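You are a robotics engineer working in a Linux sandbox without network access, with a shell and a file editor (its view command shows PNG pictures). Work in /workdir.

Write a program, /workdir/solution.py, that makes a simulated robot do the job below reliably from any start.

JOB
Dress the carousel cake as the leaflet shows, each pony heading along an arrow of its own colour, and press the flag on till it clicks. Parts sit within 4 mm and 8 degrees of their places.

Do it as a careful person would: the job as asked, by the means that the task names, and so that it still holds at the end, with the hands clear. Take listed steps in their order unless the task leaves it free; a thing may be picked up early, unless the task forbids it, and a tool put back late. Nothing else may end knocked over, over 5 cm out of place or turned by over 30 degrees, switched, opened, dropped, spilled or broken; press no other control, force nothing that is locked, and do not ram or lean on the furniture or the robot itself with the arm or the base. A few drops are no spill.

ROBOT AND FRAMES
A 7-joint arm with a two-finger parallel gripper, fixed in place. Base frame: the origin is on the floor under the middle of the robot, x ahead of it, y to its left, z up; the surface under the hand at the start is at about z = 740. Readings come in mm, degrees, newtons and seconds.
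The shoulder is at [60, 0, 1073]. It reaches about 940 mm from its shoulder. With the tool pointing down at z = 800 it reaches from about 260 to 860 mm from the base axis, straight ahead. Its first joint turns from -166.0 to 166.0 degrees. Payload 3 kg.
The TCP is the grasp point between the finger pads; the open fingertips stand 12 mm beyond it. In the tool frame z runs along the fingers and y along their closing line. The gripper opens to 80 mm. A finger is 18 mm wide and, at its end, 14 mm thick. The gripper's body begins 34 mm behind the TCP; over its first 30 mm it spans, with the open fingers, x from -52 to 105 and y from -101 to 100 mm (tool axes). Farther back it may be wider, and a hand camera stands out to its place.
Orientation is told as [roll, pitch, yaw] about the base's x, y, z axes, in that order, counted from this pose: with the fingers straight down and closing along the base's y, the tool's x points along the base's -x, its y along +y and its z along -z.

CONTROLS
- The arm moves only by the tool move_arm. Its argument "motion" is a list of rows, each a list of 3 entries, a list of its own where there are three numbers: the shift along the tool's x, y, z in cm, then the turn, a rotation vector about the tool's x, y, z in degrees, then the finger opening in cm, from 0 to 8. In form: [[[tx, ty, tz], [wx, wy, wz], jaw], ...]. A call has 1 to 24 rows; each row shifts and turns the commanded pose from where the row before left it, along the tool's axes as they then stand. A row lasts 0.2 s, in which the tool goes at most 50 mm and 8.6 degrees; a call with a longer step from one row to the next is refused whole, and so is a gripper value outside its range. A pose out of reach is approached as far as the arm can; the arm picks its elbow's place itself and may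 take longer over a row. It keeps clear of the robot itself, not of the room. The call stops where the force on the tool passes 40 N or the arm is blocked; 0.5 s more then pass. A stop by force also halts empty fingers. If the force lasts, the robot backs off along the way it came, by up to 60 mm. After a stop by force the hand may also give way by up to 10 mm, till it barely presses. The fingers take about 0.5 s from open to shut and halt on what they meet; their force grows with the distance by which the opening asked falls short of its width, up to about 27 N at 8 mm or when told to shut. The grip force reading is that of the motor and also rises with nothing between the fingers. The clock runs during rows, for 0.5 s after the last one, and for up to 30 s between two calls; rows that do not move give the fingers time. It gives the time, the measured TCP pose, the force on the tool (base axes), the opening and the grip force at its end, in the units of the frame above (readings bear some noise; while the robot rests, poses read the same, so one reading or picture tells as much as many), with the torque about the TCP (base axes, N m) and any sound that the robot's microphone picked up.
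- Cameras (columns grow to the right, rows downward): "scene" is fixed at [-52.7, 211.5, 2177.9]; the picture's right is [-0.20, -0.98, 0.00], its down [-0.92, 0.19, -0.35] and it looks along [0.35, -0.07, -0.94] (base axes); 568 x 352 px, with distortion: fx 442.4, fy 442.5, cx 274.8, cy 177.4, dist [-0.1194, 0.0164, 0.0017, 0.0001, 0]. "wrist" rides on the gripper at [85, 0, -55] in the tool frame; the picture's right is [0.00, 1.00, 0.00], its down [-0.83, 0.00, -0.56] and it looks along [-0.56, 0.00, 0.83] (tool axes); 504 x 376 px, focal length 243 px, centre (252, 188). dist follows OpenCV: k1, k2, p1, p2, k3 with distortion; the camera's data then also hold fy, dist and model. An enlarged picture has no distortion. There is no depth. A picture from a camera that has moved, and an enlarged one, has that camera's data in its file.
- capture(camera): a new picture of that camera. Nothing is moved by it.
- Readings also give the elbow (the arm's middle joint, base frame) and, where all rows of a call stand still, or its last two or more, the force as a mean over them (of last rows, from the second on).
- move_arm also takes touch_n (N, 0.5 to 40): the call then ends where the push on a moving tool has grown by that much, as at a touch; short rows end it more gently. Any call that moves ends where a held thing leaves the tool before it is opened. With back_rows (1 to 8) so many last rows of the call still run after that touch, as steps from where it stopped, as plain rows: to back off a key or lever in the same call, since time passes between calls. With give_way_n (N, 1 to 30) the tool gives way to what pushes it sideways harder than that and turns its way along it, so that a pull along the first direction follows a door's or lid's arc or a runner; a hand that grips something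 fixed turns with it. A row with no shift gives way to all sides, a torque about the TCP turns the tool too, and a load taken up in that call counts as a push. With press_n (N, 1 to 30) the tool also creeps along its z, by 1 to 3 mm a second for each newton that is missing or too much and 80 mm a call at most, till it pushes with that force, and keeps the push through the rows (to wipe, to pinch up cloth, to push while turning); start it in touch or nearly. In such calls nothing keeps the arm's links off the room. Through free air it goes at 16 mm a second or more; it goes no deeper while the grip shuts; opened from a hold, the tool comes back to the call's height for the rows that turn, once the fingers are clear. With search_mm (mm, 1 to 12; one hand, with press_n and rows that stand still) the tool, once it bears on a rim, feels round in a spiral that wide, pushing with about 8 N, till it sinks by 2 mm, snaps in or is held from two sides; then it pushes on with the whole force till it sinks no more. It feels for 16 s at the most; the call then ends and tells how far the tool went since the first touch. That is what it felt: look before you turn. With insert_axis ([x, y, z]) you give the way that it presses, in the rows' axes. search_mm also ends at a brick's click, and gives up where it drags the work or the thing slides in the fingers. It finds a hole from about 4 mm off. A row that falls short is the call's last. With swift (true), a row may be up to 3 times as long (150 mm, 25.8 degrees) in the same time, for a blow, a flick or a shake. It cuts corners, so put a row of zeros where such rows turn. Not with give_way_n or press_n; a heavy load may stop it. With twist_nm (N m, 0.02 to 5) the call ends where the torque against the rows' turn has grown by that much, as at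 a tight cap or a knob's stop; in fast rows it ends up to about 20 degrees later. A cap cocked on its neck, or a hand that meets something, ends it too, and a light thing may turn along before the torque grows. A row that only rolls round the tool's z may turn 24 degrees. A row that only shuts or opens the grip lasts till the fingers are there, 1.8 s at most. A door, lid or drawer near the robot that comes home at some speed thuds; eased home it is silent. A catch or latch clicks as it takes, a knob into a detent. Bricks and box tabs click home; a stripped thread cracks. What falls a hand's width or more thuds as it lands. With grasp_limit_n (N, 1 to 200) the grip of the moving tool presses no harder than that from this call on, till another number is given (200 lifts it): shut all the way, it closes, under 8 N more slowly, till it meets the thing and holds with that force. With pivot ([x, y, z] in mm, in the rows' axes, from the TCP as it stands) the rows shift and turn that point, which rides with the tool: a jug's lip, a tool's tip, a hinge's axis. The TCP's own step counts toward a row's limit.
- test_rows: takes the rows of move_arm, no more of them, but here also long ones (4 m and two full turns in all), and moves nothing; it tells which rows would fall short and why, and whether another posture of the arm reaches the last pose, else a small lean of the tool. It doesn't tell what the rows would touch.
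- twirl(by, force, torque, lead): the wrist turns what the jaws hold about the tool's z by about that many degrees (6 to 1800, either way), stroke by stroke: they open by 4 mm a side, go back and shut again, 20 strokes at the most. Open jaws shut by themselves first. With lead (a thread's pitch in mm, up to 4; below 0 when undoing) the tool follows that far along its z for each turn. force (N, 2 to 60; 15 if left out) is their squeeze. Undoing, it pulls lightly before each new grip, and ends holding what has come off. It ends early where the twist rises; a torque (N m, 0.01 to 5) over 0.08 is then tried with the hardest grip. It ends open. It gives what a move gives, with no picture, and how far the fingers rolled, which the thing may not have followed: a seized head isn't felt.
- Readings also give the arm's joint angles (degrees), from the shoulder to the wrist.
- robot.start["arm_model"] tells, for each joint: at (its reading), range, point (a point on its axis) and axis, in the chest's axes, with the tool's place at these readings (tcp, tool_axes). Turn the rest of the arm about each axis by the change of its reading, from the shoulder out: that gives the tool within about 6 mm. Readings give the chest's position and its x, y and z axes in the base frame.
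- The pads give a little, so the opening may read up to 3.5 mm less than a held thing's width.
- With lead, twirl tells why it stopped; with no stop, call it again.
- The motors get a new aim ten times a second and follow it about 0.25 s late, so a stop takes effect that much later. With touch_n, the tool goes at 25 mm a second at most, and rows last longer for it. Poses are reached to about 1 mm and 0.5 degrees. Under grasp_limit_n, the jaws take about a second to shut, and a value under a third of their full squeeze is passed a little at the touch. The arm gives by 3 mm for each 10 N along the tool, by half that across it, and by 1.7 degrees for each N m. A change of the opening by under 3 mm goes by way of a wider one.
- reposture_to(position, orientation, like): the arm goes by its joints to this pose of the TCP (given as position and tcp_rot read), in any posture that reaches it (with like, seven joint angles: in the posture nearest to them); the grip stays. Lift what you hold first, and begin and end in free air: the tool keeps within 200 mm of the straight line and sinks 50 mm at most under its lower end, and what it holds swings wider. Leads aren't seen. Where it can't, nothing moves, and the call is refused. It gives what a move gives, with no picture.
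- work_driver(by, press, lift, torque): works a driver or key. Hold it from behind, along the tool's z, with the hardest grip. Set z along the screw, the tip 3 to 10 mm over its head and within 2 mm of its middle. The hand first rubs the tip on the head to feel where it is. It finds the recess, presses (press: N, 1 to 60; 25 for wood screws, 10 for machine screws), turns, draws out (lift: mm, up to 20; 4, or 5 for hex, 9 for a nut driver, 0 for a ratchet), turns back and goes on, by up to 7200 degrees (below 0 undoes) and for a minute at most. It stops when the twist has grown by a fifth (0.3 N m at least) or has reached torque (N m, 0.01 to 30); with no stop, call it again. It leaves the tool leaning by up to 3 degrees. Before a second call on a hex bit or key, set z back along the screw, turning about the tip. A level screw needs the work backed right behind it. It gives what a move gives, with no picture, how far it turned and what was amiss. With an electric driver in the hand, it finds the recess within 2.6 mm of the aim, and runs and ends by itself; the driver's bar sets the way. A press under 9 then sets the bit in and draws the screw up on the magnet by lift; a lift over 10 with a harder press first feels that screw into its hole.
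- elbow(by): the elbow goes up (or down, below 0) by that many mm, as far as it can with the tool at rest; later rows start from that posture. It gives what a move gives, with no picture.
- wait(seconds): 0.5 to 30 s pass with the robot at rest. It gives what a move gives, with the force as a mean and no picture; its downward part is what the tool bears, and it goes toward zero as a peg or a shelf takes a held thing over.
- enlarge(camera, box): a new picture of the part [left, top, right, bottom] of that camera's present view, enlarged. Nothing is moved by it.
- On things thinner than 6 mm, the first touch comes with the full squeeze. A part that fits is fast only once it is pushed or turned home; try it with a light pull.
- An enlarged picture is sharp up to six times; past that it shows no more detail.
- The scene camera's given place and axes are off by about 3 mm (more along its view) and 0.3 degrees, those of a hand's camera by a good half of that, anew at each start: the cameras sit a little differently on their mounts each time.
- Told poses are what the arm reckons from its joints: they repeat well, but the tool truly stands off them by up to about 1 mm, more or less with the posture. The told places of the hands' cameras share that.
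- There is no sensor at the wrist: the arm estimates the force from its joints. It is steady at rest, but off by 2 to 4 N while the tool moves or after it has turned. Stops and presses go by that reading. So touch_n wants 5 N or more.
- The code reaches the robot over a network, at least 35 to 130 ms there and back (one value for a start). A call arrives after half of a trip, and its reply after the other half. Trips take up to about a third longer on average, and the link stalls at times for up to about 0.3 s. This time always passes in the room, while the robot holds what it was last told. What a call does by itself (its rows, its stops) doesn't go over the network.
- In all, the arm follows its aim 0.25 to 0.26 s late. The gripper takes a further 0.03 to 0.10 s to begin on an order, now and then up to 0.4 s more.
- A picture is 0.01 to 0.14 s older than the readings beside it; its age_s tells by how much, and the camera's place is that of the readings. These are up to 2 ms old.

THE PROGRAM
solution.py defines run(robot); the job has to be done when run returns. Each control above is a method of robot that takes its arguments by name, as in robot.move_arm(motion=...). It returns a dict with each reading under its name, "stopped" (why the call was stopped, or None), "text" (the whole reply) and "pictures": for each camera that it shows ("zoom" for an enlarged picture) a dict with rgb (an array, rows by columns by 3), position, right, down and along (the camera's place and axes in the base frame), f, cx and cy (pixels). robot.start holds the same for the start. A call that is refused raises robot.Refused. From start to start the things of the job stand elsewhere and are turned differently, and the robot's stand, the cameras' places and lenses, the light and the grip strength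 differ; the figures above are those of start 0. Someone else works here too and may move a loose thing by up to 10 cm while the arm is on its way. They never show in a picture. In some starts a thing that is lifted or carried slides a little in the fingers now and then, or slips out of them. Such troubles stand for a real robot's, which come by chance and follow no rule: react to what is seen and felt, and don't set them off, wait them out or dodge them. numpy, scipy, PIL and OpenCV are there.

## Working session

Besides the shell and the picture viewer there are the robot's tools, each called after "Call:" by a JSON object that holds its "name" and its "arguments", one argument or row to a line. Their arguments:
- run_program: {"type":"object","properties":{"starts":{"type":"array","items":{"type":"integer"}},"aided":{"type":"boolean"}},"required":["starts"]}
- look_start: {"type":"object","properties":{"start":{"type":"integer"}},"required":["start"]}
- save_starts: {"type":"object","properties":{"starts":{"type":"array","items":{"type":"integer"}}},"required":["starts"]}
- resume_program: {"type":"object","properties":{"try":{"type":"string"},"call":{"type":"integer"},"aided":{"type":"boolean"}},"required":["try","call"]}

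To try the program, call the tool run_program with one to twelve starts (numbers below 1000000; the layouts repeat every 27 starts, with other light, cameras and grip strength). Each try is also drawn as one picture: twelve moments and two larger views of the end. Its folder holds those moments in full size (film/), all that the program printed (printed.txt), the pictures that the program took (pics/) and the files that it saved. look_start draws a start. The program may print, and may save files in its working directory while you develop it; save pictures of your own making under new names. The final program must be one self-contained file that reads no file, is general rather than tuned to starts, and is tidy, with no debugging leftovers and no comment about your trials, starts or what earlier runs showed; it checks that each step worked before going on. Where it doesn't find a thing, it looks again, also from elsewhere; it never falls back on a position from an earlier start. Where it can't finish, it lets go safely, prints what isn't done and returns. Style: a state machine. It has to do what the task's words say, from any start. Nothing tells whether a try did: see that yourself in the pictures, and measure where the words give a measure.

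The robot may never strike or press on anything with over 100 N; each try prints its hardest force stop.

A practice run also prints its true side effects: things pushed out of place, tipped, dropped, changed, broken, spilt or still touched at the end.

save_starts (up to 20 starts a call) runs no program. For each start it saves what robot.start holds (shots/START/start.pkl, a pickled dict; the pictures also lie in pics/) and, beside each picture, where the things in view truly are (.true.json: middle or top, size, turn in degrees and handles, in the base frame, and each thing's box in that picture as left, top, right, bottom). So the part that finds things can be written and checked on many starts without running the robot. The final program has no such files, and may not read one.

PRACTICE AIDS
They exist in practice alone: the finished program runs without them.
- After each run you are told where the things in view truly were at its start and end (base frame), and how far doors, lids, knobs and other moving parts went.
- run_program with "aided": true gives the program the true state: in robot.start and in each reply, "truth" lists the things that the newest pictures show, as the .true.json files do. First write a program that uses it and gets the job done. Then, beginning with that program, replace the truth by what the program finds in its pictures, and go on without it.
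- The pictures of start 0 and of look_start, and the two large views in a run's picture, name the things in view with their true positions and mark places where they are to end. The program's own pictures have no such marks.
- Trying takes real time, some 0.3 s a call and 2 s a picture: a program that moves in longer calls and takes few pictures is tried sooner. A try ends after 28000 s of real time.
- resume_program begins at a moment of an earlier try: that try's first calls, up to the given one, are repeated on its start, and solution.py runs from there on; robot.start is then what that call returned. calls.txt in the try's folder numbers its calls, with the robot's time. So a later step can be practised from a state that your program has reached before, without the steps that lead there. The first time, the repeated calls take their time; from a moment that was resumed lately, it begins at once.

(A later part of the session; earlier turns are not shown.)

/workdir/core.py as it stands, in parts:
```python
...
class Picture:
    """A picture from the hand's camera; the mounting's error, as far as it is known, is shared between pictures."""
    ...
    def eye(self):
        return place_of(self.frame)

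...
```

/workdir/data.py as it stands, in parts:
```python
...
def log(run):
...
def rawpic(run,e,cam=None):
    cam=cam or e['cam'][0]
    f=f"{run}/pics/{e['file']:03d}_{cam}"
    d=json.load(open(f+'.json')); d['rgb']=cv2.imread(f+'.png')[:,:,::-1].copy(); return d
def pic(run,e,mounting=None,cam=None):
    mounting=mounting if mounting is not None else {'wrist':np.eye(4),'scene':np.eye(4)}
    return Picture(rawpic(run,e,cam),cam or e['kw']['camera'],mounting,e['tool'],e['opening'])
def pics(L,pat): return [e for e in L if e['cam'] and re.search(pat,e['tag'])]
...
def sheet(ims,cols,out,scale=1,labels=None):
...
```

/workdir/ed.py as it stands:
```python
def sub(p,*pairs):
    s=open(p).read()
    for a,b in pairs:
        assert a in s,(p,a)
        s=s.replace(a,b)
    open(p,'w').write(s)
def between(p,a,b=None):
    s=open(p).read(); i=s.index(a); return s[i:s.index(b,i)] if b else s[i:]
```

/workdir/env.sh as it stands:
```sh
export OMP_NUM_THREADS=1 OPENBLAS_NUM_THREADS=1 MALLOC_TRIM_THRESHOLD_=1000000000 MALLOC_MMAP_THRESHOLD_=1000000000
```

Call:
{"name": "run_program", "arguments": {
  "starts": [0,5]
}}

```text
start 0: the program ran to its end; ended at 698 s after 442 calls; force stops 0; side effects: none; picture: runs/015_start0/film.png
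truly, at the start (base frame, mm): iced cake middle [415.0, 125.0, 791.0], turned -90.0 degrees; pink pony biscuit middle [330.0, 510.0, 782.0], turned -90.0 degrees; blue pony biscuit middle [410.0, 423.0, 782.0], turned -90.0 degrees; yellow pony biscuit middle [490.0, 510.0, 782.0], turned 90.0 degrees; pink pony biscuit middle [490.0, 423.0, 782.0], turned 90.0 degrees; blue pony biscuit middle [410.0, 510.0, 782.0], turned -90.0 degrees; yellow pony biscuit middle [330.0, 423.0, 782.0], turned -90.0 degrees; candy stick middle [330.0, 350.0, 819.0], turned -90.0 degrees; candy stick middle [410.0, 350.0, 819.0], turned -90.0 degrees; candy stick middle [490.0, 350.0, 819.0], turned -90.0 degrees; candy stick middle [330.0, 295.0, 819.0], turned -90.0 degrees; candy stick middle [410.0, 295.0, 819.0], turned -90.0 degrees; candy stick middle [490.0, 295.0, 819.0], turned -90.0 degrees; centre pole middle [502.0, -57.0, 863.0], turned -90.0 degrees; striped canopy middle [419.0, -235.0, 788.0], turned 76.0 degrees; wooden bead middle [404.0, -85.0, 762.0], turned 99.0 degrees
truly, at the end (base frame, mm): iced cake middle [415.0, 125.0, 791.0], turned -90.0 degrees; pink pony biscuit middle [380.0, 185.0, 846.0], turned -150.0 degrees; blue pony biscuit middle [345.0, 125.0, 846.0], turned -90.0 degrees; yellow pony biscuit middle [381.0, 65.0, 846.0], turned -30.0 degrees; pink pony biscuit middle [450.0, 65.0, 846.0], turned 30.0 degrees; candy stick middle [355.0, 160.0, 871.0], turned -123.0 degrees; candy stick middle [355.0, 90.0, 871.0], turned -122.0 degrees; candy stick middle [415.0, 55.0, 871.0], turned -122.0 degrees; centre pole middle [419.0, 125.0, 915.0], turned -90.0 degrees; striped canopy middle [421.0, 125.0, 958.0], turned 150.0 degrees;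 wooden bead middle [404.0, -85.0, 762.0], turned 99.0 degrees; pennant flag middle [336.0, -113.0, 786.0], turned 180.0 degrees
park flag | VERIFY, canopy: the part does not stand where it was set down | A canopy was not found. | lost ['canopy'] | Not done: canopy, bead, flag. [816s]

start 5: the program ran to its end; ended at 752 s after 453 calls; force stops 0; side effects: none; picture: runs/015_start5/film.png
truly, at the start (base frame, mm): iced cake middle [515.0, 225.0, 791.0], turned -90.0 degrees; pink pony biscuit middle [430.0, 610.0, 782.0], turned -90.0 degrees; blue pony biscuit middle [510.0, 523.0, 782.0], turned -90.0 degrees; yellow pony biscuit middle [590.0, 610.0, 782.0], turned 90.0 degrees; pink pony biscuit middle [590.0, 523.0, 782.0], turned 90.0 degrees; blue pony biscuit middle [510.0, 610.0, 782.0], turned -90.0 degrees; yellow pony biscuit middle [430.0, 523.0, 782.0], turned -90.0 degrees; candy stick middle [430.0, 450.0, 819.0], turned -90.0 degrees; candy stick middle [510.0, 450.0, 819.0], turned -90.0 degrees; candy stick middle [590.0, 450.0, 819.0], turned -90.0 degrees; candy stick middle [430.0, 395.0, 819.0], turned -90.0 degrees; candy stick middle [510.0, 395.0, 819.0], turned -90.0 degrees; candy stick middle [590.0, 395.0, 819.0], turned -90.0 degrees; centre pole middle [602.0, 43.0, 863.0], turned -90.0 degrees; striped canopy middle [488.0, -165.0, 788.0], turned 170.0 degrees; wooden bead middle [383.0, 12.0, 762.0], turned 152.0 degrees
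truly, at the end (base frame, mm): iced cake middle [515.0, 225.0, 791.0], turned -90.0 degrees; pink pony biscuit middle [479.0, 286.0, 846.0], turned -150.0 degrees; blue pony biscuit middle [445.0, 226.0, 846.0], turned -90.0 degrees; yellow pony biscuit middle [480.0, 165.0, 846.0], turned -30.0 degrees; candy stick middle [454.0, 260.0, 871.0], turned -92.0 degrees; candy stick middle [454.0, 190.0, 871.0], turned -151.0 degrees; striped canopy middle [515.0, 225.0, 958.0], turned -150.0 degrees; wooden bead middle [516.0, 224.0, 1004.0], turned 129.0 degrees; pennant flag middle [522.0, 211.0, 1049.0], turned -63.0 degrees
park pink pony 11 | The carousel is dressed and the flag has clicked. [854s]
```

```bash
cd /workdir; grep -v "pic$" runs/015_start0/out.txt | cut -c1-200 | head -75; echo ...; grep -v "pic$" runs/015_start0/out.txt | cut -c1-200 | tail -40
```

```text
:START n0 t0.0
:FIND_CAKE n1 t1.2
:CALIBRATE n6 t5.7
   mounting [-1.  -0.1 -2.1] cake [413.4 124.9 751.6] 0.1
:SURVEY n16 t21.9
   lost [] 98s
:CHOOSE n33 t35.8
== flag cost 20.7 [318. -34. 753.] -> [ 350. -113.  752.] tilt 30 23s
flag:APPROACH n34 t67.2
     measure_standing flag support 0.51 moved [ 0.6  0.2 -0. ] tilt 0.0 yaw -1.1
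     measure_standing flag support 0.71 moved [ 0.6  0.7 -0.1] tilt 0.0 yaw -0.7
flag:GRASP n38 t70.8
flag:LIFT n41 t75.4
     measure_held flag support 0.68 moved [-0.6  0.4  0.5] tilt 0.2 yaw -12.5
flag:CARRY n44 t77.9
flag:AIM n45 t88.8
     measure_held flag support 0.67 moved [-0.2 -0.2 -1. ] tilt 0.2 yaw -12.8
   seat moved [0. 0. 0.] goal moved [0.3 0.1 0.9] 13.0
flag:INSERT n47 t89.5
  [48] move t111.5 [349.9, -112.2, 817.0] [0.3, 30.2, -7.2] F[-0.6, -0.2, 1.1] op3.6 
  [49] move t112.5 [350.8, -112.9, 808.5] [0.3, 30.1, -6.7] F[-0.4, 1.0, 0.7] op3.6 
  [50] move t114.2 [350.1, -112.8, 792.8] [0.3, 30.2, -6.7] F[0.3, -0.6, -0.7] op3.6 
flag:RELEASE n50 t114.2
flag:VERIFY n52 t116.5
     measure_standing flag support 0.75 moved [-0.9  0.3  0.2] tilt 0.0 yaw -12.9
flag:CHOOSE n54 t117.6
== pole cost 1.1 [501. -57. 751.] -> [413. 125. 804.] tilt 0 3s
pole:APPROACH n55 t120.3
     measure_standing bead support 0.72 moved [ 0.1 -1.2 -0.1] tilt 0.0 yaw 0.0
     measure_standing flag support 0.67 moved [-0.9 -1.2 -0. ] tilt 0.0 yaw -12.1
     measure_standing pole support 0.64 moved [0.1 0.6 0.2] tilt 0.0 yaw 0.0
pole:GRASP n60 t126.5
pole:LIFT n63 t130.9
     measure_held pole support 0.65 moved [-0.  -0.1  0.1] tilt 0.2 yaw 0.0
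pole:CARRY n66 t133.5
pole:AIM n67 t156.5
     measure_held pole support 0.70 moved [-0.2 -0.1  0.4] tilt 0.1 yaw 0.0
   seat moved [0.2 0.1 0. ] goal moved [ 0.6  0.1 -0.2] 0.1
pole:INSERT n70 t157.2
  [71] move t172.2 [413.7, 124.7, 1039.7] [0.0, -0.1, 89.9] F[-0.1, -0.3, -0.7] op7.6 
  [72] move t173.2 [414.0, 124.7, 1030.9] [0.0, -0.1, 89.9] F[-0.6, -0.2, -0.9] op7.6 
  [73] move t175.7 [414.2, 125.0, 1002.2] [0.0, -0.1, 89.9] F[0.7, -0.1, 0.2] op7.6 
pole:RELEASE n73 t175.7
pole:VERIFY n75 t178.0
     measure_standing pole support 0.58 moved [ 0.2 -0.4 -0.3] tilt 0.0 yaw -0.0
pole:CHOOSE n77 t179.3
== pink pony 10 cost 6.2 [328. 509. 752.] -> [378. 186. 816.] tilt 27 4s
pink pony 10:APPROACH n78 t183.1
     measure_standing pony support 0.74 moved [0.7 0.3 0.5] tilt 0.0 yaw -0.3
pink pony 10:GRASP n82 t189.0
pink pony 10:LIFT n85 t193.6
     measure_held pony support 0.65 moved [-0.1  0.6  0.3] tilt 0.4 yaw 0.1
pink pony 10:CARRY n88 t196.5
pink pony 10:AIM n90 t205.0
     measure_held pony support 0.57 moved [-0.6  0.2  0.4] tilt 0.3 yaw 0.0
   seat moved [0.2 0.1 0. ] goal moved [ 1.3 -0.1 -0.1] 0.3
pink pony 10:INSERT n93 t206.4
  [94] move t214.0 [394.3, 194.3, 884.3] [0.2, 27.0, 30.2] F[-1.5, 0.9, -1.5] op7.6 
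  [95] move t215.0 [394.4, 194.7, 875.6] [0.2, 27.0, 30.2] F[0.2, -0.7, -0.1] op7.6 
  [96] move t216.7 [394.5, 193.9, 859.4] [0.2, 27.1, 30.2] F[0.2, -0.5, 4.0] op7.6 
pink pony 10:RELEASE n96 t216.7
pink pony 10:VERIFY n98 t219.2
     measure_standing pony support 0.66 moved [ 0.1 -0.2  0.3] tilt 0.0 yaw 0.1
pink pony 10:CHOOSE n100 t221.3
== blue pony 9 cost 12.2 [408. 509. 752.] -> [483. 125. 816.] tilt 27 2s
blue pony 9:APPROACH n101 t223.4
     measure_standing pony support 0.73 moved [0.7 0.6 0.3] tilt 0.0 yaw -0.1
blue pony 9:GRASP n105 t229.2
blue pony 9:LIFT n108 t233.8
     measure_held pony support 0.65 moved [-0.2  0.1 -0.1] tilt 0.5 yaw 0.1
blue pony 9:CARRY n111 t236.7
blue pony 9:AIM n113 t243.0
     measure_held pony support 0.54 moved [-0.9  0.8  0.6] tilt 0.4 yaw 0.1
   seat moved [0.2 0.4 0. ] goal moved [ 0.8 -0.1 -0.7] 0.4
blue pony 9:INSERT n116 t244.4
...
   seat moved [-0.5  0.8  0. ] goal moved [0.1 0.9 0.6] 0.3
stick 7:INSERT n347 t570.6
  [348] move t574.9 [474.4, 90.8, 956.9] [0.1, -0.1, -59.9] F[1.2, 0.2, 0.1] op9.4 
  [349] move t575.8 [474.0, 92.0, 948.4] [0.1, -0.1, -59.9] F[-0.6, 0.4, -0.3] op9.4 
  [350] move t578.4 [474.7, 90.8, 919.2] [0.1, -0.1, -59.9] F[0.3, 0.2, -0.5] op9.4 
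stick 7:RELEASE n350 t578.4
stick 7:VERIFY n352 t580.7
     measure_standing stick support 0.52 moved [ 0.5  0.5 -0.1] tilt 0.0 yaw -2.1
stick 7:CHOOSE n354 t582.5
== canopy cost 1.7 [ 417. -234.  752.] -> [413. 125. 922.] tilt 0 1s
canopy:SIGHT_TIP n355 t583.9
     measure_standing tip support 0.81 moved [ 0.6 -0.3  0.2] tilt 0.0 yaw 0.0
canopy:APPROACH n359 t589.6
     measure_standing canopy support 0.81 moved [ 0.1 -0.8 -0. ] tilt 0.0 yaw 0.1
     measure_standing bead support 0.65 moved [-0.4  0.3 -0.1] tilt 0.0 yaw 0.0
     measure_standing flag support 0.65 moved [-1.1 -0.  -0. ] tilt 0.0 yaw -12.2
     measure_standing canopy support 0.89 moved [ 0.4  0.  -0.3] tilt 0.0 yaw -0.0
canopy:GRASP n365 t595.9
canopy:LIFT n368 t600.4
     measure_held canopy support 0.77 moved [-0.8  1.   0.3] tilt 0.5 yaw 0.2
canopy:CARRY n371 t603.8
canopy:AIM n374 t612.1
     measure_held canopy support 0.80 moved [-1.7  0.8  0.2] tilt 0.9 yaw 0.3
   seat moved [ 0.6 -0.3  0. ] goal moved [ 1.2 -0.8 -0.4] 1.0
canopy:INSERT n376 t612.9
  [377] move t618.0 [414.6, 124.1, 1065.7] [-0.8, 0.2, 89.5] F[0.1, -0.3, -1.2] op24.5 
  [378] move t619.0 [414.2, 124.1, 1055.6] [-0.8, 0.2, 89.5] F[0.8, 0.3, 0.2] op24.5 
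  [379] move t623.7 [415.1, 124.3, 993.5] [-0.8, 0.2, 89.5] F[-2.0, 0.4, 0.6] op24.5 
canopy:RELEASE n379 t623.7
canopy:VERIFY n381 t626.0
     measure_standing canopy support 0.27 moved [1.6 0.2 0.2] tilt 0.0 yaw -2.2
     measure_standing canopy support 0.32 moved [ 3.  -0.7  0.7] tilt 0.0 yaw -1.0
>>> VERIFY, canopy: the part does not stand where it was set down
canopy:RECOVER n384 t627.4
canopy:CHOOSE n384 t627.4
:SURVEY n384 t627.4
>>> A canopy was not found.
   lost ['canopy'] 60s
:WITHDRAW n441 t689.9
>>> Not done: canopy, bead, flag.
```

View /workdir/runs/015_start5/film.png

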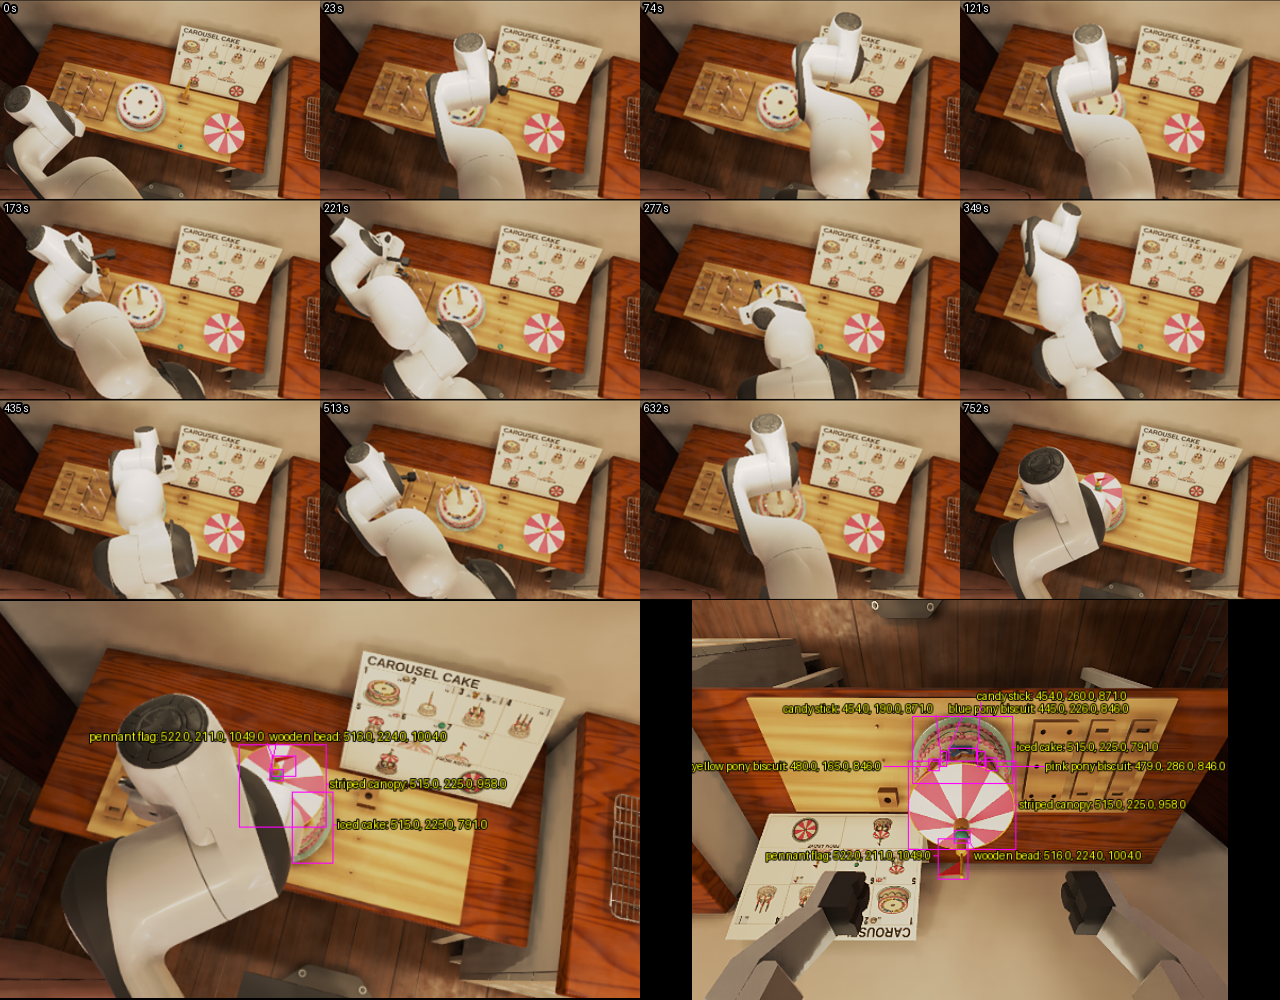

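```bash
cd /workdir; . ./env.sh; python - <<'E'
from ed import *
sub('data.py',("""    mounting=mounting if mounting is not None else {'wrist':np.eye(4),'scene':np.eye(4)}
    return Picture(rawpic(run,e,cam),cam or e['kw']['camera'],mounting,e['tool'],e['opening'])""","""    if mounting is None: mounting=e['extra'].get('mounting',np.eye(4))
    if isinstance(mounting,dict): mounting=mounting['wrist']
    return Picture(rawpic(run,e,cam),mounting,e['tool'],e['opening'])"""))
E
cat > shw.py <<'E'
from vis import *
import sys
r=glob.glob('runs/'+sys.argv[1])[0]; L=log(r); a,b=int(sys.argv[2]),int(sys.argv[3])
E=[e for e in L if e['cam'] and a<=e['n']<=b and e['n']>0]
sheet([rawpic(r,e)['rgb'] for e in E],int(sys.argv[4]) if len(sys.argv)>4 else 3,'pics/s.png',float(sys.argv[5]) if len(sys.argv)>5 else 1,[f"{e['n']} {e['tag']}" for e in E])
E
python shw.py 015_start0 357 389 3; sed -n 370,386p runs/015_start0/calls.txt | cut -c1-220
```

```text
370 603.8 s move_arm
371 603.8 s enlarge
372 609.6 s reposture_to
373 611.0 s reposture_to
374 612.1 s reposture_to
375 612.9 s move_arm
376 613.0 s enlarge
377 618.0 s move_arm
378 619.0 s move_arm
379 623.7 s move_arm
380 624.9 s move_arm
381 626.0 s move_arm
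382 626.1 s enlarge
383 627.4 s move_arm
384 627.5 s enlarge
385 630.1 s reposture_to
386 632.4 s reposture_to
```

View /workdir/pics/s.png

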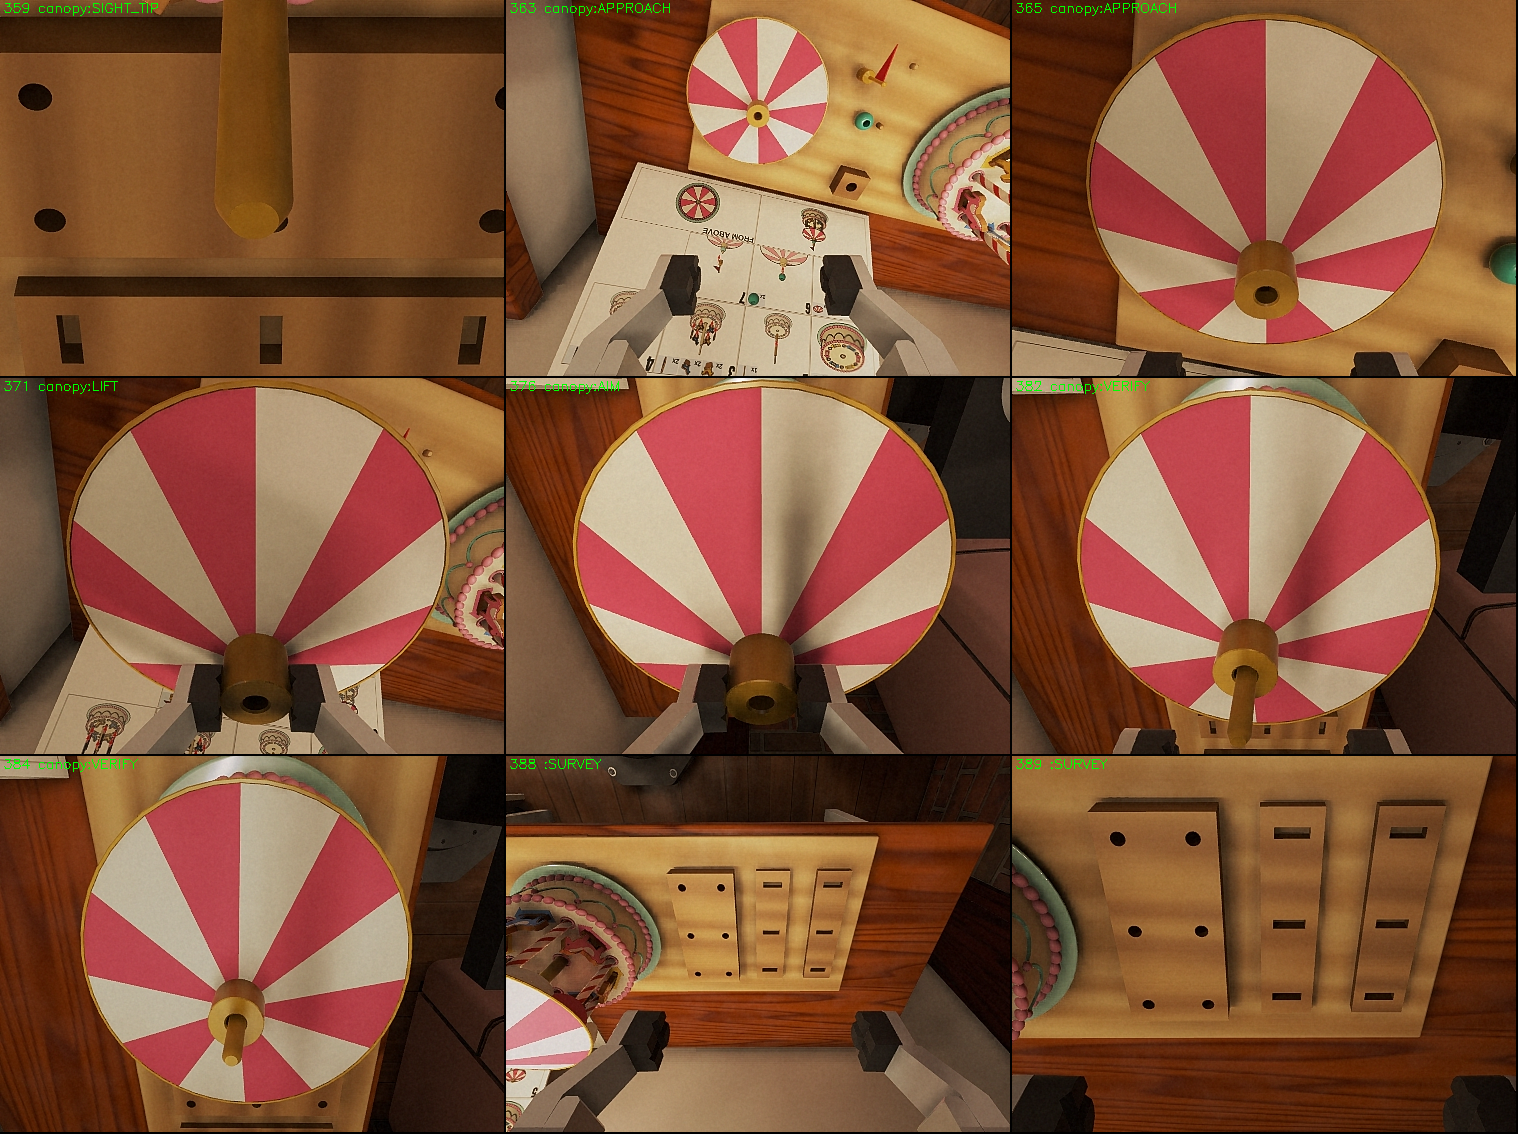

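```bash
cd /workdir && wc -l src/*.py && ls runs
```

```text
  137 src/a_geometry.py
  327 src/b_planning.py
  132 src/c_arm.py
  161 src/d1_pictures.py
  164 src/d2_models.py
  145 src/d3_fitting.py
   61 src/d4_measuring.py
  149 src/d5_finding.py
  186 src/e1_transfers.py
   93 src/e2_kit.py
  353 src/e3_job.py
 1908 total
002_start1
004_start5
005_start13
006_start13
007_start0
008_start11
009_start11
010_start13
011_start2
012_start2
013_start1
013_start10
013_start14
013_start15
013_start18
013_start19
013_start20
013_start21
013_start25
013_start3
013_start4
013_start6
014_start15
014_start18
015_start0
015_start5
```

```bash
cd /workdir && cat src/e3_job.py
```

```text
# ----------------------------------------------------------------------------------------------
# The job, as a state machine
# ----------------------------------------------------------------------------------------------
State = enum.Enum('State', 'START FIND_CAKE CALIBRATE SURVEY CHOOSE SIGHT_TIP APPROACH GRASP LIFT CARRY AIM INSERT '
                           'RELEASE VERIFY PUT_BACK RECOVER WITHDRAW END')

# Look-outs for the cake as (bearing, distance from the base), and rounds of views of the table as (x, y, yaw, pitch)
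# in the board's frame.
LOOK_OUTS = ((10, 520), (55, 520), (-35, 520), (30, 420), (-10, 620), (90, 520), (-75, 520))
SURVEY_ROUNDS = (((0, 280, 0, 0), (0, 300, 25, 12), (90, 0, 0, 30), (0, -250, -25, 20), (0, -270, 0, 0)),
                 ((0, 290, -35, 8), (60, 200, 55, 15), (-60, 0, 0, 10), (0, -200, 35, 15), (0, -330, -50, 8)),
                 ((-60, 300, 0, -12), (120, 100, 70, 25), (120, -80, -70, 25), (-60, -250, 0, -12)))
LOOK_HEIGHT = 45.0
AIM_HEIGHT = 34.0
PROBES = np.vstack([np.zeros(3), circle(2.3, 0, 6)])
SEATED_WITHIN = 2.5
SEEN = 0.32
MOST_MISHAPS, MOST_TROUBLES = 6, 25


class Job:
    """Each state is the method of the same name, and returns the state that comes next."""

    def __init__(self, robot):
        self.planner = Planner(robot.start)
        self.arm = Arm(robot, self.planner)
        self.camera = Camera(robot, self.arm)
        self.kit = Kit(self.planner)
        self.cake_known, self.pictures, self.troubles = False, [], 0
        self.transfer = self.part = self.handling = None
        self.goal = self.way = self.seat = self.held = self.foot = None
        self.tries, self.putting_back = 0, False

    def run(self):
        state = State.START
        while state is not State.END:
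            try:
                state = getattr(self, state.name.lower())()
            except (Trouble, self.arm.robot.Refused) as trouble:
                print(f'{state.name}, {self.part.label if self.part else "no part"}: {trouble}')
                self.troubles += 1
                if isinstance(trouble, Dropped):
                    self.kit.set_part(self.part, None)
                if self.troubles > MOST_TROUBLES:
                    state = State.END if state is State.WITHDRAW else State.WITHDRAW
                else:
                    state = State.RECOVER
        undone = [part.label for part in self.kit.parts if not part.seated]
        print(f'Not done: {", ".join(undone)}.' if undone else 'The carousel is dressed and the flag has clicked.')

    # Looking round

    def start(self):
        self.arm.rise(1150)
        return State.FIND_CAKE

    def find_cake(self):
        spots = np.array(list(itertools.product(range(-100, 800, 4), range(-700, 750, 4), [TABLE_Z + BOARD_THICKNESS])))
        for angle, reach in LOOK_OUTS:
            if not self.camera.aim_at(heading(angle) * reach + UP * 830, 470, angle, 34):
                continue
            for spot in candidates([self.camera.whole()], 'cake', spots, NOTHING, 3):
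                picture = self.camera.enlarged(spot + circle(110, CAKE_HEIGHT, 12))
                sighting = examine([picture], 'cake', spot, NOTHING)
                if sighting.support > LEAST_SUPPORT['cake']:
                    cake = turned_by_colours([picture], 'cake', sighting.frame)
                    self.kit.set_cake(upright((*place_of(cake)[:2], spot[2]),
                                              yaw_of(cake) + (0 if cake[:2, 0] @ spot[:2] > 0 else 180)))
                    return State.CALIBRATE
        print('The cake was not found.')
        return State.WITHDRAW

    def calibrate(self):
        cake, close_ups, self.pictures = self.kit.cake, [], []
        if not self.planner.surveyed:
            self.kit.set_board(cake)
        for yaw, pitch in ((-80, 5), (0, 34), (80, 5)):
            if self.camera.aim_at(place_of(cake) + UP * CAKE_HEIGHT, 330, yaw_of(cake) + yaw, pitch):
                close_ups.append(self.camera.enlarged(transform(cake, circle(100, CAKE_HEIGHT, 12))))
                self.pictures.append(self.camera.whole())
        cake = calibrated(close_ups, cake) if close_ups else cake
        if fitted(close_ups, 'cake', cake, np.zeros(6), reaches=()).support < LEAST_SUPPORT['cake']:
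            raise Trouble('the cake is not where it was seen')
        self.kit.set_cake(cake)
        self.cake_known = True
        return State.SURVEY

    def survey(self):
        for views in SURVEY_ROUNDS:
            if not self.kit.lost:
                break
            for x, y, yaw, pitch in views:
                target = self.planner.board @ pose((x, y, 40))
                if self.camera.aim_at(place_of(target), 370, yaw_of(target) + yaw, pitch):
                    field = transform(target, CORNERS * (110, 135, 50) + UP * 10)
                    self.pictures += [self.camera.whole(), self.camera.enlarged(field)]
            self.pick_out_parts()
        self.pictures, self.planner.surveyed = [], True
        if any(part.kind == self.kit.step for part in self.kit.lost):
            print(f'A {self.kit.step} was not found.')
            return State.WITHDRAW
        return State.CHOOSE

    def pick_out_parts(self):
        kit = self.kit
        if not self.planner.surveyed:
            board = fitted(self.pictures, 'board', self.planner.board, (10, 10, 0, 0, 0, 2),
                           blockers=self.planner.things['cake'], reaches=(14, 9, 5, 3, 2))
            kit.set_board(board.frame)
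        for label in dict.fromkeys(part.label for part in kit.lost):
            lost = [part for part in kit.lost if part.label == label]
            known = np.vstack([kit.blockers(), self.planner.things['cake']])
            spots = table_spots(self.planner.board, kind_of(label))
            for part, frame in zip(lost, find(self.pictures, label, spots, known, len(lost))):
                kit.found(part, frame)

    def choose(self):
        self.part = None
        if self.kit.step is None:
            return State.WITHDRAW
        if not self.cake_known:
            return State.FIND_CAKE
        if any(part.kind == self.kit.step for part in self.kit.lost):
            return State.SURVEY
        self.transfer = self.kit.next_transfer()
        if self.transfer is None and self.planner.things.pop('bumps', None) is not None:
            return State.CHOOSE
        if self.transfer is None:
            print(f'The arm has no way to take the {self.kit.step} to its place.')
            return State.WITHDRAW
        self.part, self.handling = self.transfer.part, HANDLING[self.transfer.part.kind]
        self.way, self.seat, self.putting_back = self.transfer.place, self.transfer.seat, False
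        self.arm.set_jaw(self.handling.opening)
        return State.SIGHT_TIP if self.part.kind in LOOSE_KINDS and self.kit.on_cake(self.seat) else State.APPROACH

    def sight_tip(self):
        """Measures the top of the pole from the posture in which the next part will be threaded onto it."""
        tip = axis_seat(self.kit.cake, 'tip')
        self.arm.travel(self.way)
        for height in (self.handling.depth + 12, self.handling.lifts[1]):
            self.arm.move_freely(shifted(self.way.goal, UP * height))
            sighting = measure_standing([self.camera.close_up('tip', tip, 16)], 'tip', tip, 9)
            if sighting.support > 0.5:
                self.seat = upright((*place_of(sighting.frame)[:2], self.seat[2, 3]), yaw_of(self.seat))
                return State.APPROACH
        self.cake_known = False
        raise Trouble('the top of the pole is not over the cake')

    # Taking a part

    def approach(self):
        part, pick = self.part, self.transfer.pick
        self.arm.travel(pick)
        if part.kind in ('pole', *LOOSE_KINDS) and not self.loose_parts_in_place():
            return State.SURVEY
        for height in (LOOK_HEIGHT, 2 * LOOK_HEIGHT):
            self.arm.move_freely(shifted(pick.goal, UP * height))
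            sighting = self.look_at(part, part.frame, 5)
            if sighting.support > SEEN:
                break
        else:
            self.kit.set_part(part, None)
            raise Trouble('the part is not where it was seen')
        follows = sighting.frame @ inverse(part.frame)
        self.goal = follows @ pick.goal if part.kind in ('pony', 'flag') else shifted(
            pick.goal, place_of(sighting.frame - part.frame))
        self.kit.set_part(part, sighting.frame)
        if self.planner.hand_gaps(self.goal[None], self.arm.jaw, self.planner.obstacles([part.name]))[0] < 0.5:
            raise Trouble('there is no room for the fingers')
        return State.GRASP

    def look_at(self, part, frame, reach):
        picture = self.camera.close_up(part.kind, frame, reach + 8)
        return measure_standing([picture], part.kind, frame, reach, 0, self.kit.blockers(but=part))

    def loose_parts_in_place(self):
        """Checks the loose parts in view, and forgets the places of those that have been moved."""
        picture, in_place = self.camera.whole(), True
        for part in self.kit.of(*LOOSE_KINDS):
            blockers = np.vstack([self.kit.blockers(but=part), self.planner.things['cake']])
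            if part.frame is None or part.seated or Outline(picture, part.kind, part.frame, blockers).share < 0.7:
                continue
            if (measure_standing([picture], part.kind, part.frame, 5, 0, blockers).support < SEEN
                    and self.look_at(part, part.frame, 5).support < SEEN):
                print(f'The {part.label} has been moved.')
                self.kit.set_part(part, None)
                in_place = False
        return in_place

    def grasp(self):
        arm, part = self.arm, self.part
        for height, step in ((14, 20), (0, 5)):
            if not arm.move(arm.corrected(shifted(self.goal, UP * height)), step, touch_n=10):
                bumps = self.planner.things.get('bumps', NOTHING)
                self.planner.things['bumps'] = np.vstack([bumps, placed(arm.tool, finger_tips(arm.jaw))])
                raise Trouble('the fingers met something')
        arm.set_jaw(0)
        if not -4.0 < arm.opening - self.handling.width < 2.0 or arm.opening < 1.5:
            arm.release(self.handling.opening)
            raise Trouble('the fingers did not close on the part')
        arm.held_width = arm.opening
        self.hold(centred_in_fingers(part.kind, inverse(arm.tool) @ part.frame))
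        self.planner.things.pop(part.name)
        return State.LIFT

    def hold(self, held):
        self.held, self.arm.load = held, placed(held, SHAPES[self.part.kind])

    def look_in_hand(self):
        """The frame of the held part in the tool's frame as the camera sees it, or None; a slide is remembered."""
        kind, frame = self.part.kind, self.arm.tool @ self.held
        sighting = measure_held(self.camera.close_up(kind, frame, 10, 2.2 * self.handling.slide), kind, frame)
        if sighting.support < SEEN:
            return None
        seen = inverse(self.arm.tool) @ sighting.frame
        if distance(seen, self.held) > 3 or tilt_of(inverse(seen) @ self.held) > 2.5:
            self.hold(seen)
        return seen

    def lift(self):
        grasped = self.held
        self.arm.move_freely(shifted(self.arm.aim, UP * 30), 10)
        self.arm.rise(self.transfer.pick.ceiling)
        if self.look_in_hand() is None:
            self.arm.move_freely(shifted(self.arm.aim, UP * 25))
            if self.look_in_hand() is None:
                raise Trouble('the part is not seen between the fingers')
        if abs(place_of(inverse(grasped) @ self.held)[2]) > self.handling.slide:
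            raise Trouble('the part has slid too far to be carried')
        return State.CARRY

    # Setting it down

    def carry(self):
        self.arm.travel(self.way)
        self.tries = 0
        return State.AIM

    def put_back(self):
        self.way, self.seat, self.putting_back = self.transfer.pick, self.part.frame, True
        return State.CARRY

    def pose_to_seat(self, held):
        """The tool's pose that sets a part, held in this way, onto the seat."""
        planned, seat = self.way.goal, self.seat
        if self.part.kind in ROUND_KINDS:
            seat = seat @ upright((0, 0, 0), yaw_of(inverse(seat) @ planned @ held))
        goal = seat @ inverse(held)
        if angle_between(goal, planned) > 2 and not self.planner.approaches(
                [goal], self.handling.depth + AIM_HEIGHT, self.handling.opening, self.transfer.ignore, 0.5):
            goal = shifted(planned, place_of(seat - planned @ held))
        return goal

    def aim(self):
        """Holds the part over its seat and measures both with the same camera."""
        arm, kit = self.arm, self.kit
        above = UP * (self.handling.depth + AIM_HEIGHT)
        arm.move_freely(shifted(self.pose_to_seat(self.held), above))
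        seen = self.look_in_hand()
        seen = self.held if seen is None else seen
        if kit.on_cake(self.seat) and self.part.kind not in LOOSE_KINDS:
            picture = self.camera.enlarged(transform(kit.cake, circle(95, CAKE_HEIGHT, 12)))
            blockers = np.vstack([kit.blockers(), placed(arm.tool, arm.load)])
            sighting = fitted([picture], 'cake', kit.cake, (2, 2, 0, 0, 0, 0.3), None, blockers)
            if sighting.support < SEEN:
                self.cake_known = False
                raise Trouble('the cake is not where it was seen')
            self.seat = sighting.frame @ inverse(kit.cake) @ self.transfer.seat
        self.goal, self.foot = self.pose_to_seat(seen), place_of(seen)
        return State.INSERT

    def lower(self, height, step, force, offset=0.0):
        """Moves gently to a height over the seat, and tells how high over it the part has stopped."""
        arm = self.arm
        arm.move(arm.corrected(shifted(self.goal, UP * height + offset), self.foot), step, touch_n=force)
        return arm.tool[2, 3] - self.goal[2, 3]

    def insert(self):
        arm, depth = self.arm, self.handling.depth
        clicks = self.part.kind == 'flag' and self.kit.on_cake(self.seat)
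        bottom = -3 if clicks else 0.3
        self.tries, arm.sounds = self.tries + 1, ''
        short = self.lower(depth + 12, 10, 10)
        for offset in PROBES[:1 if self.tries == 1 else None]:
            if short < depth + 15:
                self.lower(depth + 3, 5, 10, offset)
                short = self.lower(bottom, 3, 12, offset)
            if short < depth - 5:
                if 'snap' not in arm.sounds if clicks else short > SEATED_WITHIN:
                    short = self.lower(2 * bottom, 2, 20, offset)
                break
            arm.rise(self.goal[2, 3] + depth + 3)
        if 'snap' in arm.sounds if clicks else short < (SEATED_WITHIN if self.tries < 3 else depth / 2):
            return State.RELEASE
        if self.tries < 3:
            print(f'The {self.part.label} stopped {short:.0f} mm short of its seat.')
            arm.rise(self.goal[2, 3] + depth + AIM_HEIGHT)
            return State.AIM
        raise Trouble('the part does not go into its seat')

    def release(self):
        self.arm.release(self.handling.opening)
        self.kit.set_part(self.part, upright(place_of(self.seat), yaw_of(self.goal @ self.held)))
        self.arm.move_freely(shifted(self.arm.aim, UP * LOOK_HEIGHT), 15)
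        return State.VERIFY

    def verify(self):
        part = self.part
        stands = self.look_at(part, part.frame, 3).support > SEEN
        self.arm.leave_column()
        if not stands and self.look_at(part, part.frame, 3).support < SEEN:
            self.kit.set_part(part, None)
            raise Trouble('the part does not stand where it was set down')
        part.seated = self.kit.on_cake(part.frame)
        if part.kind == 'pole':
            self.kit.tidied = False
        return State.CHOOSE

    # Getting out of trouble

    def recover(self):
        self.arm.leave_column()
        if self.part:
            self.part.mishaps += 1
        if self.arm.holding and not self.putting_back:
            return State.PUT_BACK
        if self.arm.holding:
            self.let_go()
        return State.WITHDRAW if self.part and self.part.mishaps > MOST_MISHAPS else State.CHOOSE

    def let_go(self):
        """Lowers the held part onto whatever is under it and opens the fingers."""
        arm = self.arm
        height = arm.aim[2, 3]
        arm.move(shifted(arm.aim, UP * (TABLE_Z - (arm.tool @ self.held)[2, 3])), 5, touch_n=7)
        arm.release(self.handling.opening)
        self.kit.set_part(self.part, None)
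        arm.rise(height)

    def withdraw(self):
        self.part = self.part if self.arm.holding else None
        if self.arm.holding:
            self.let_go()
        self.arm.leave_column()
        if self.kit.cake is not None:
            self.camera.aim_at(place_of(self.kit.cake) + UP * 150, 480, yaw_of(self.kit.cake), 0)
        return State.END


def run(robot):
    Job(robot).run()
```

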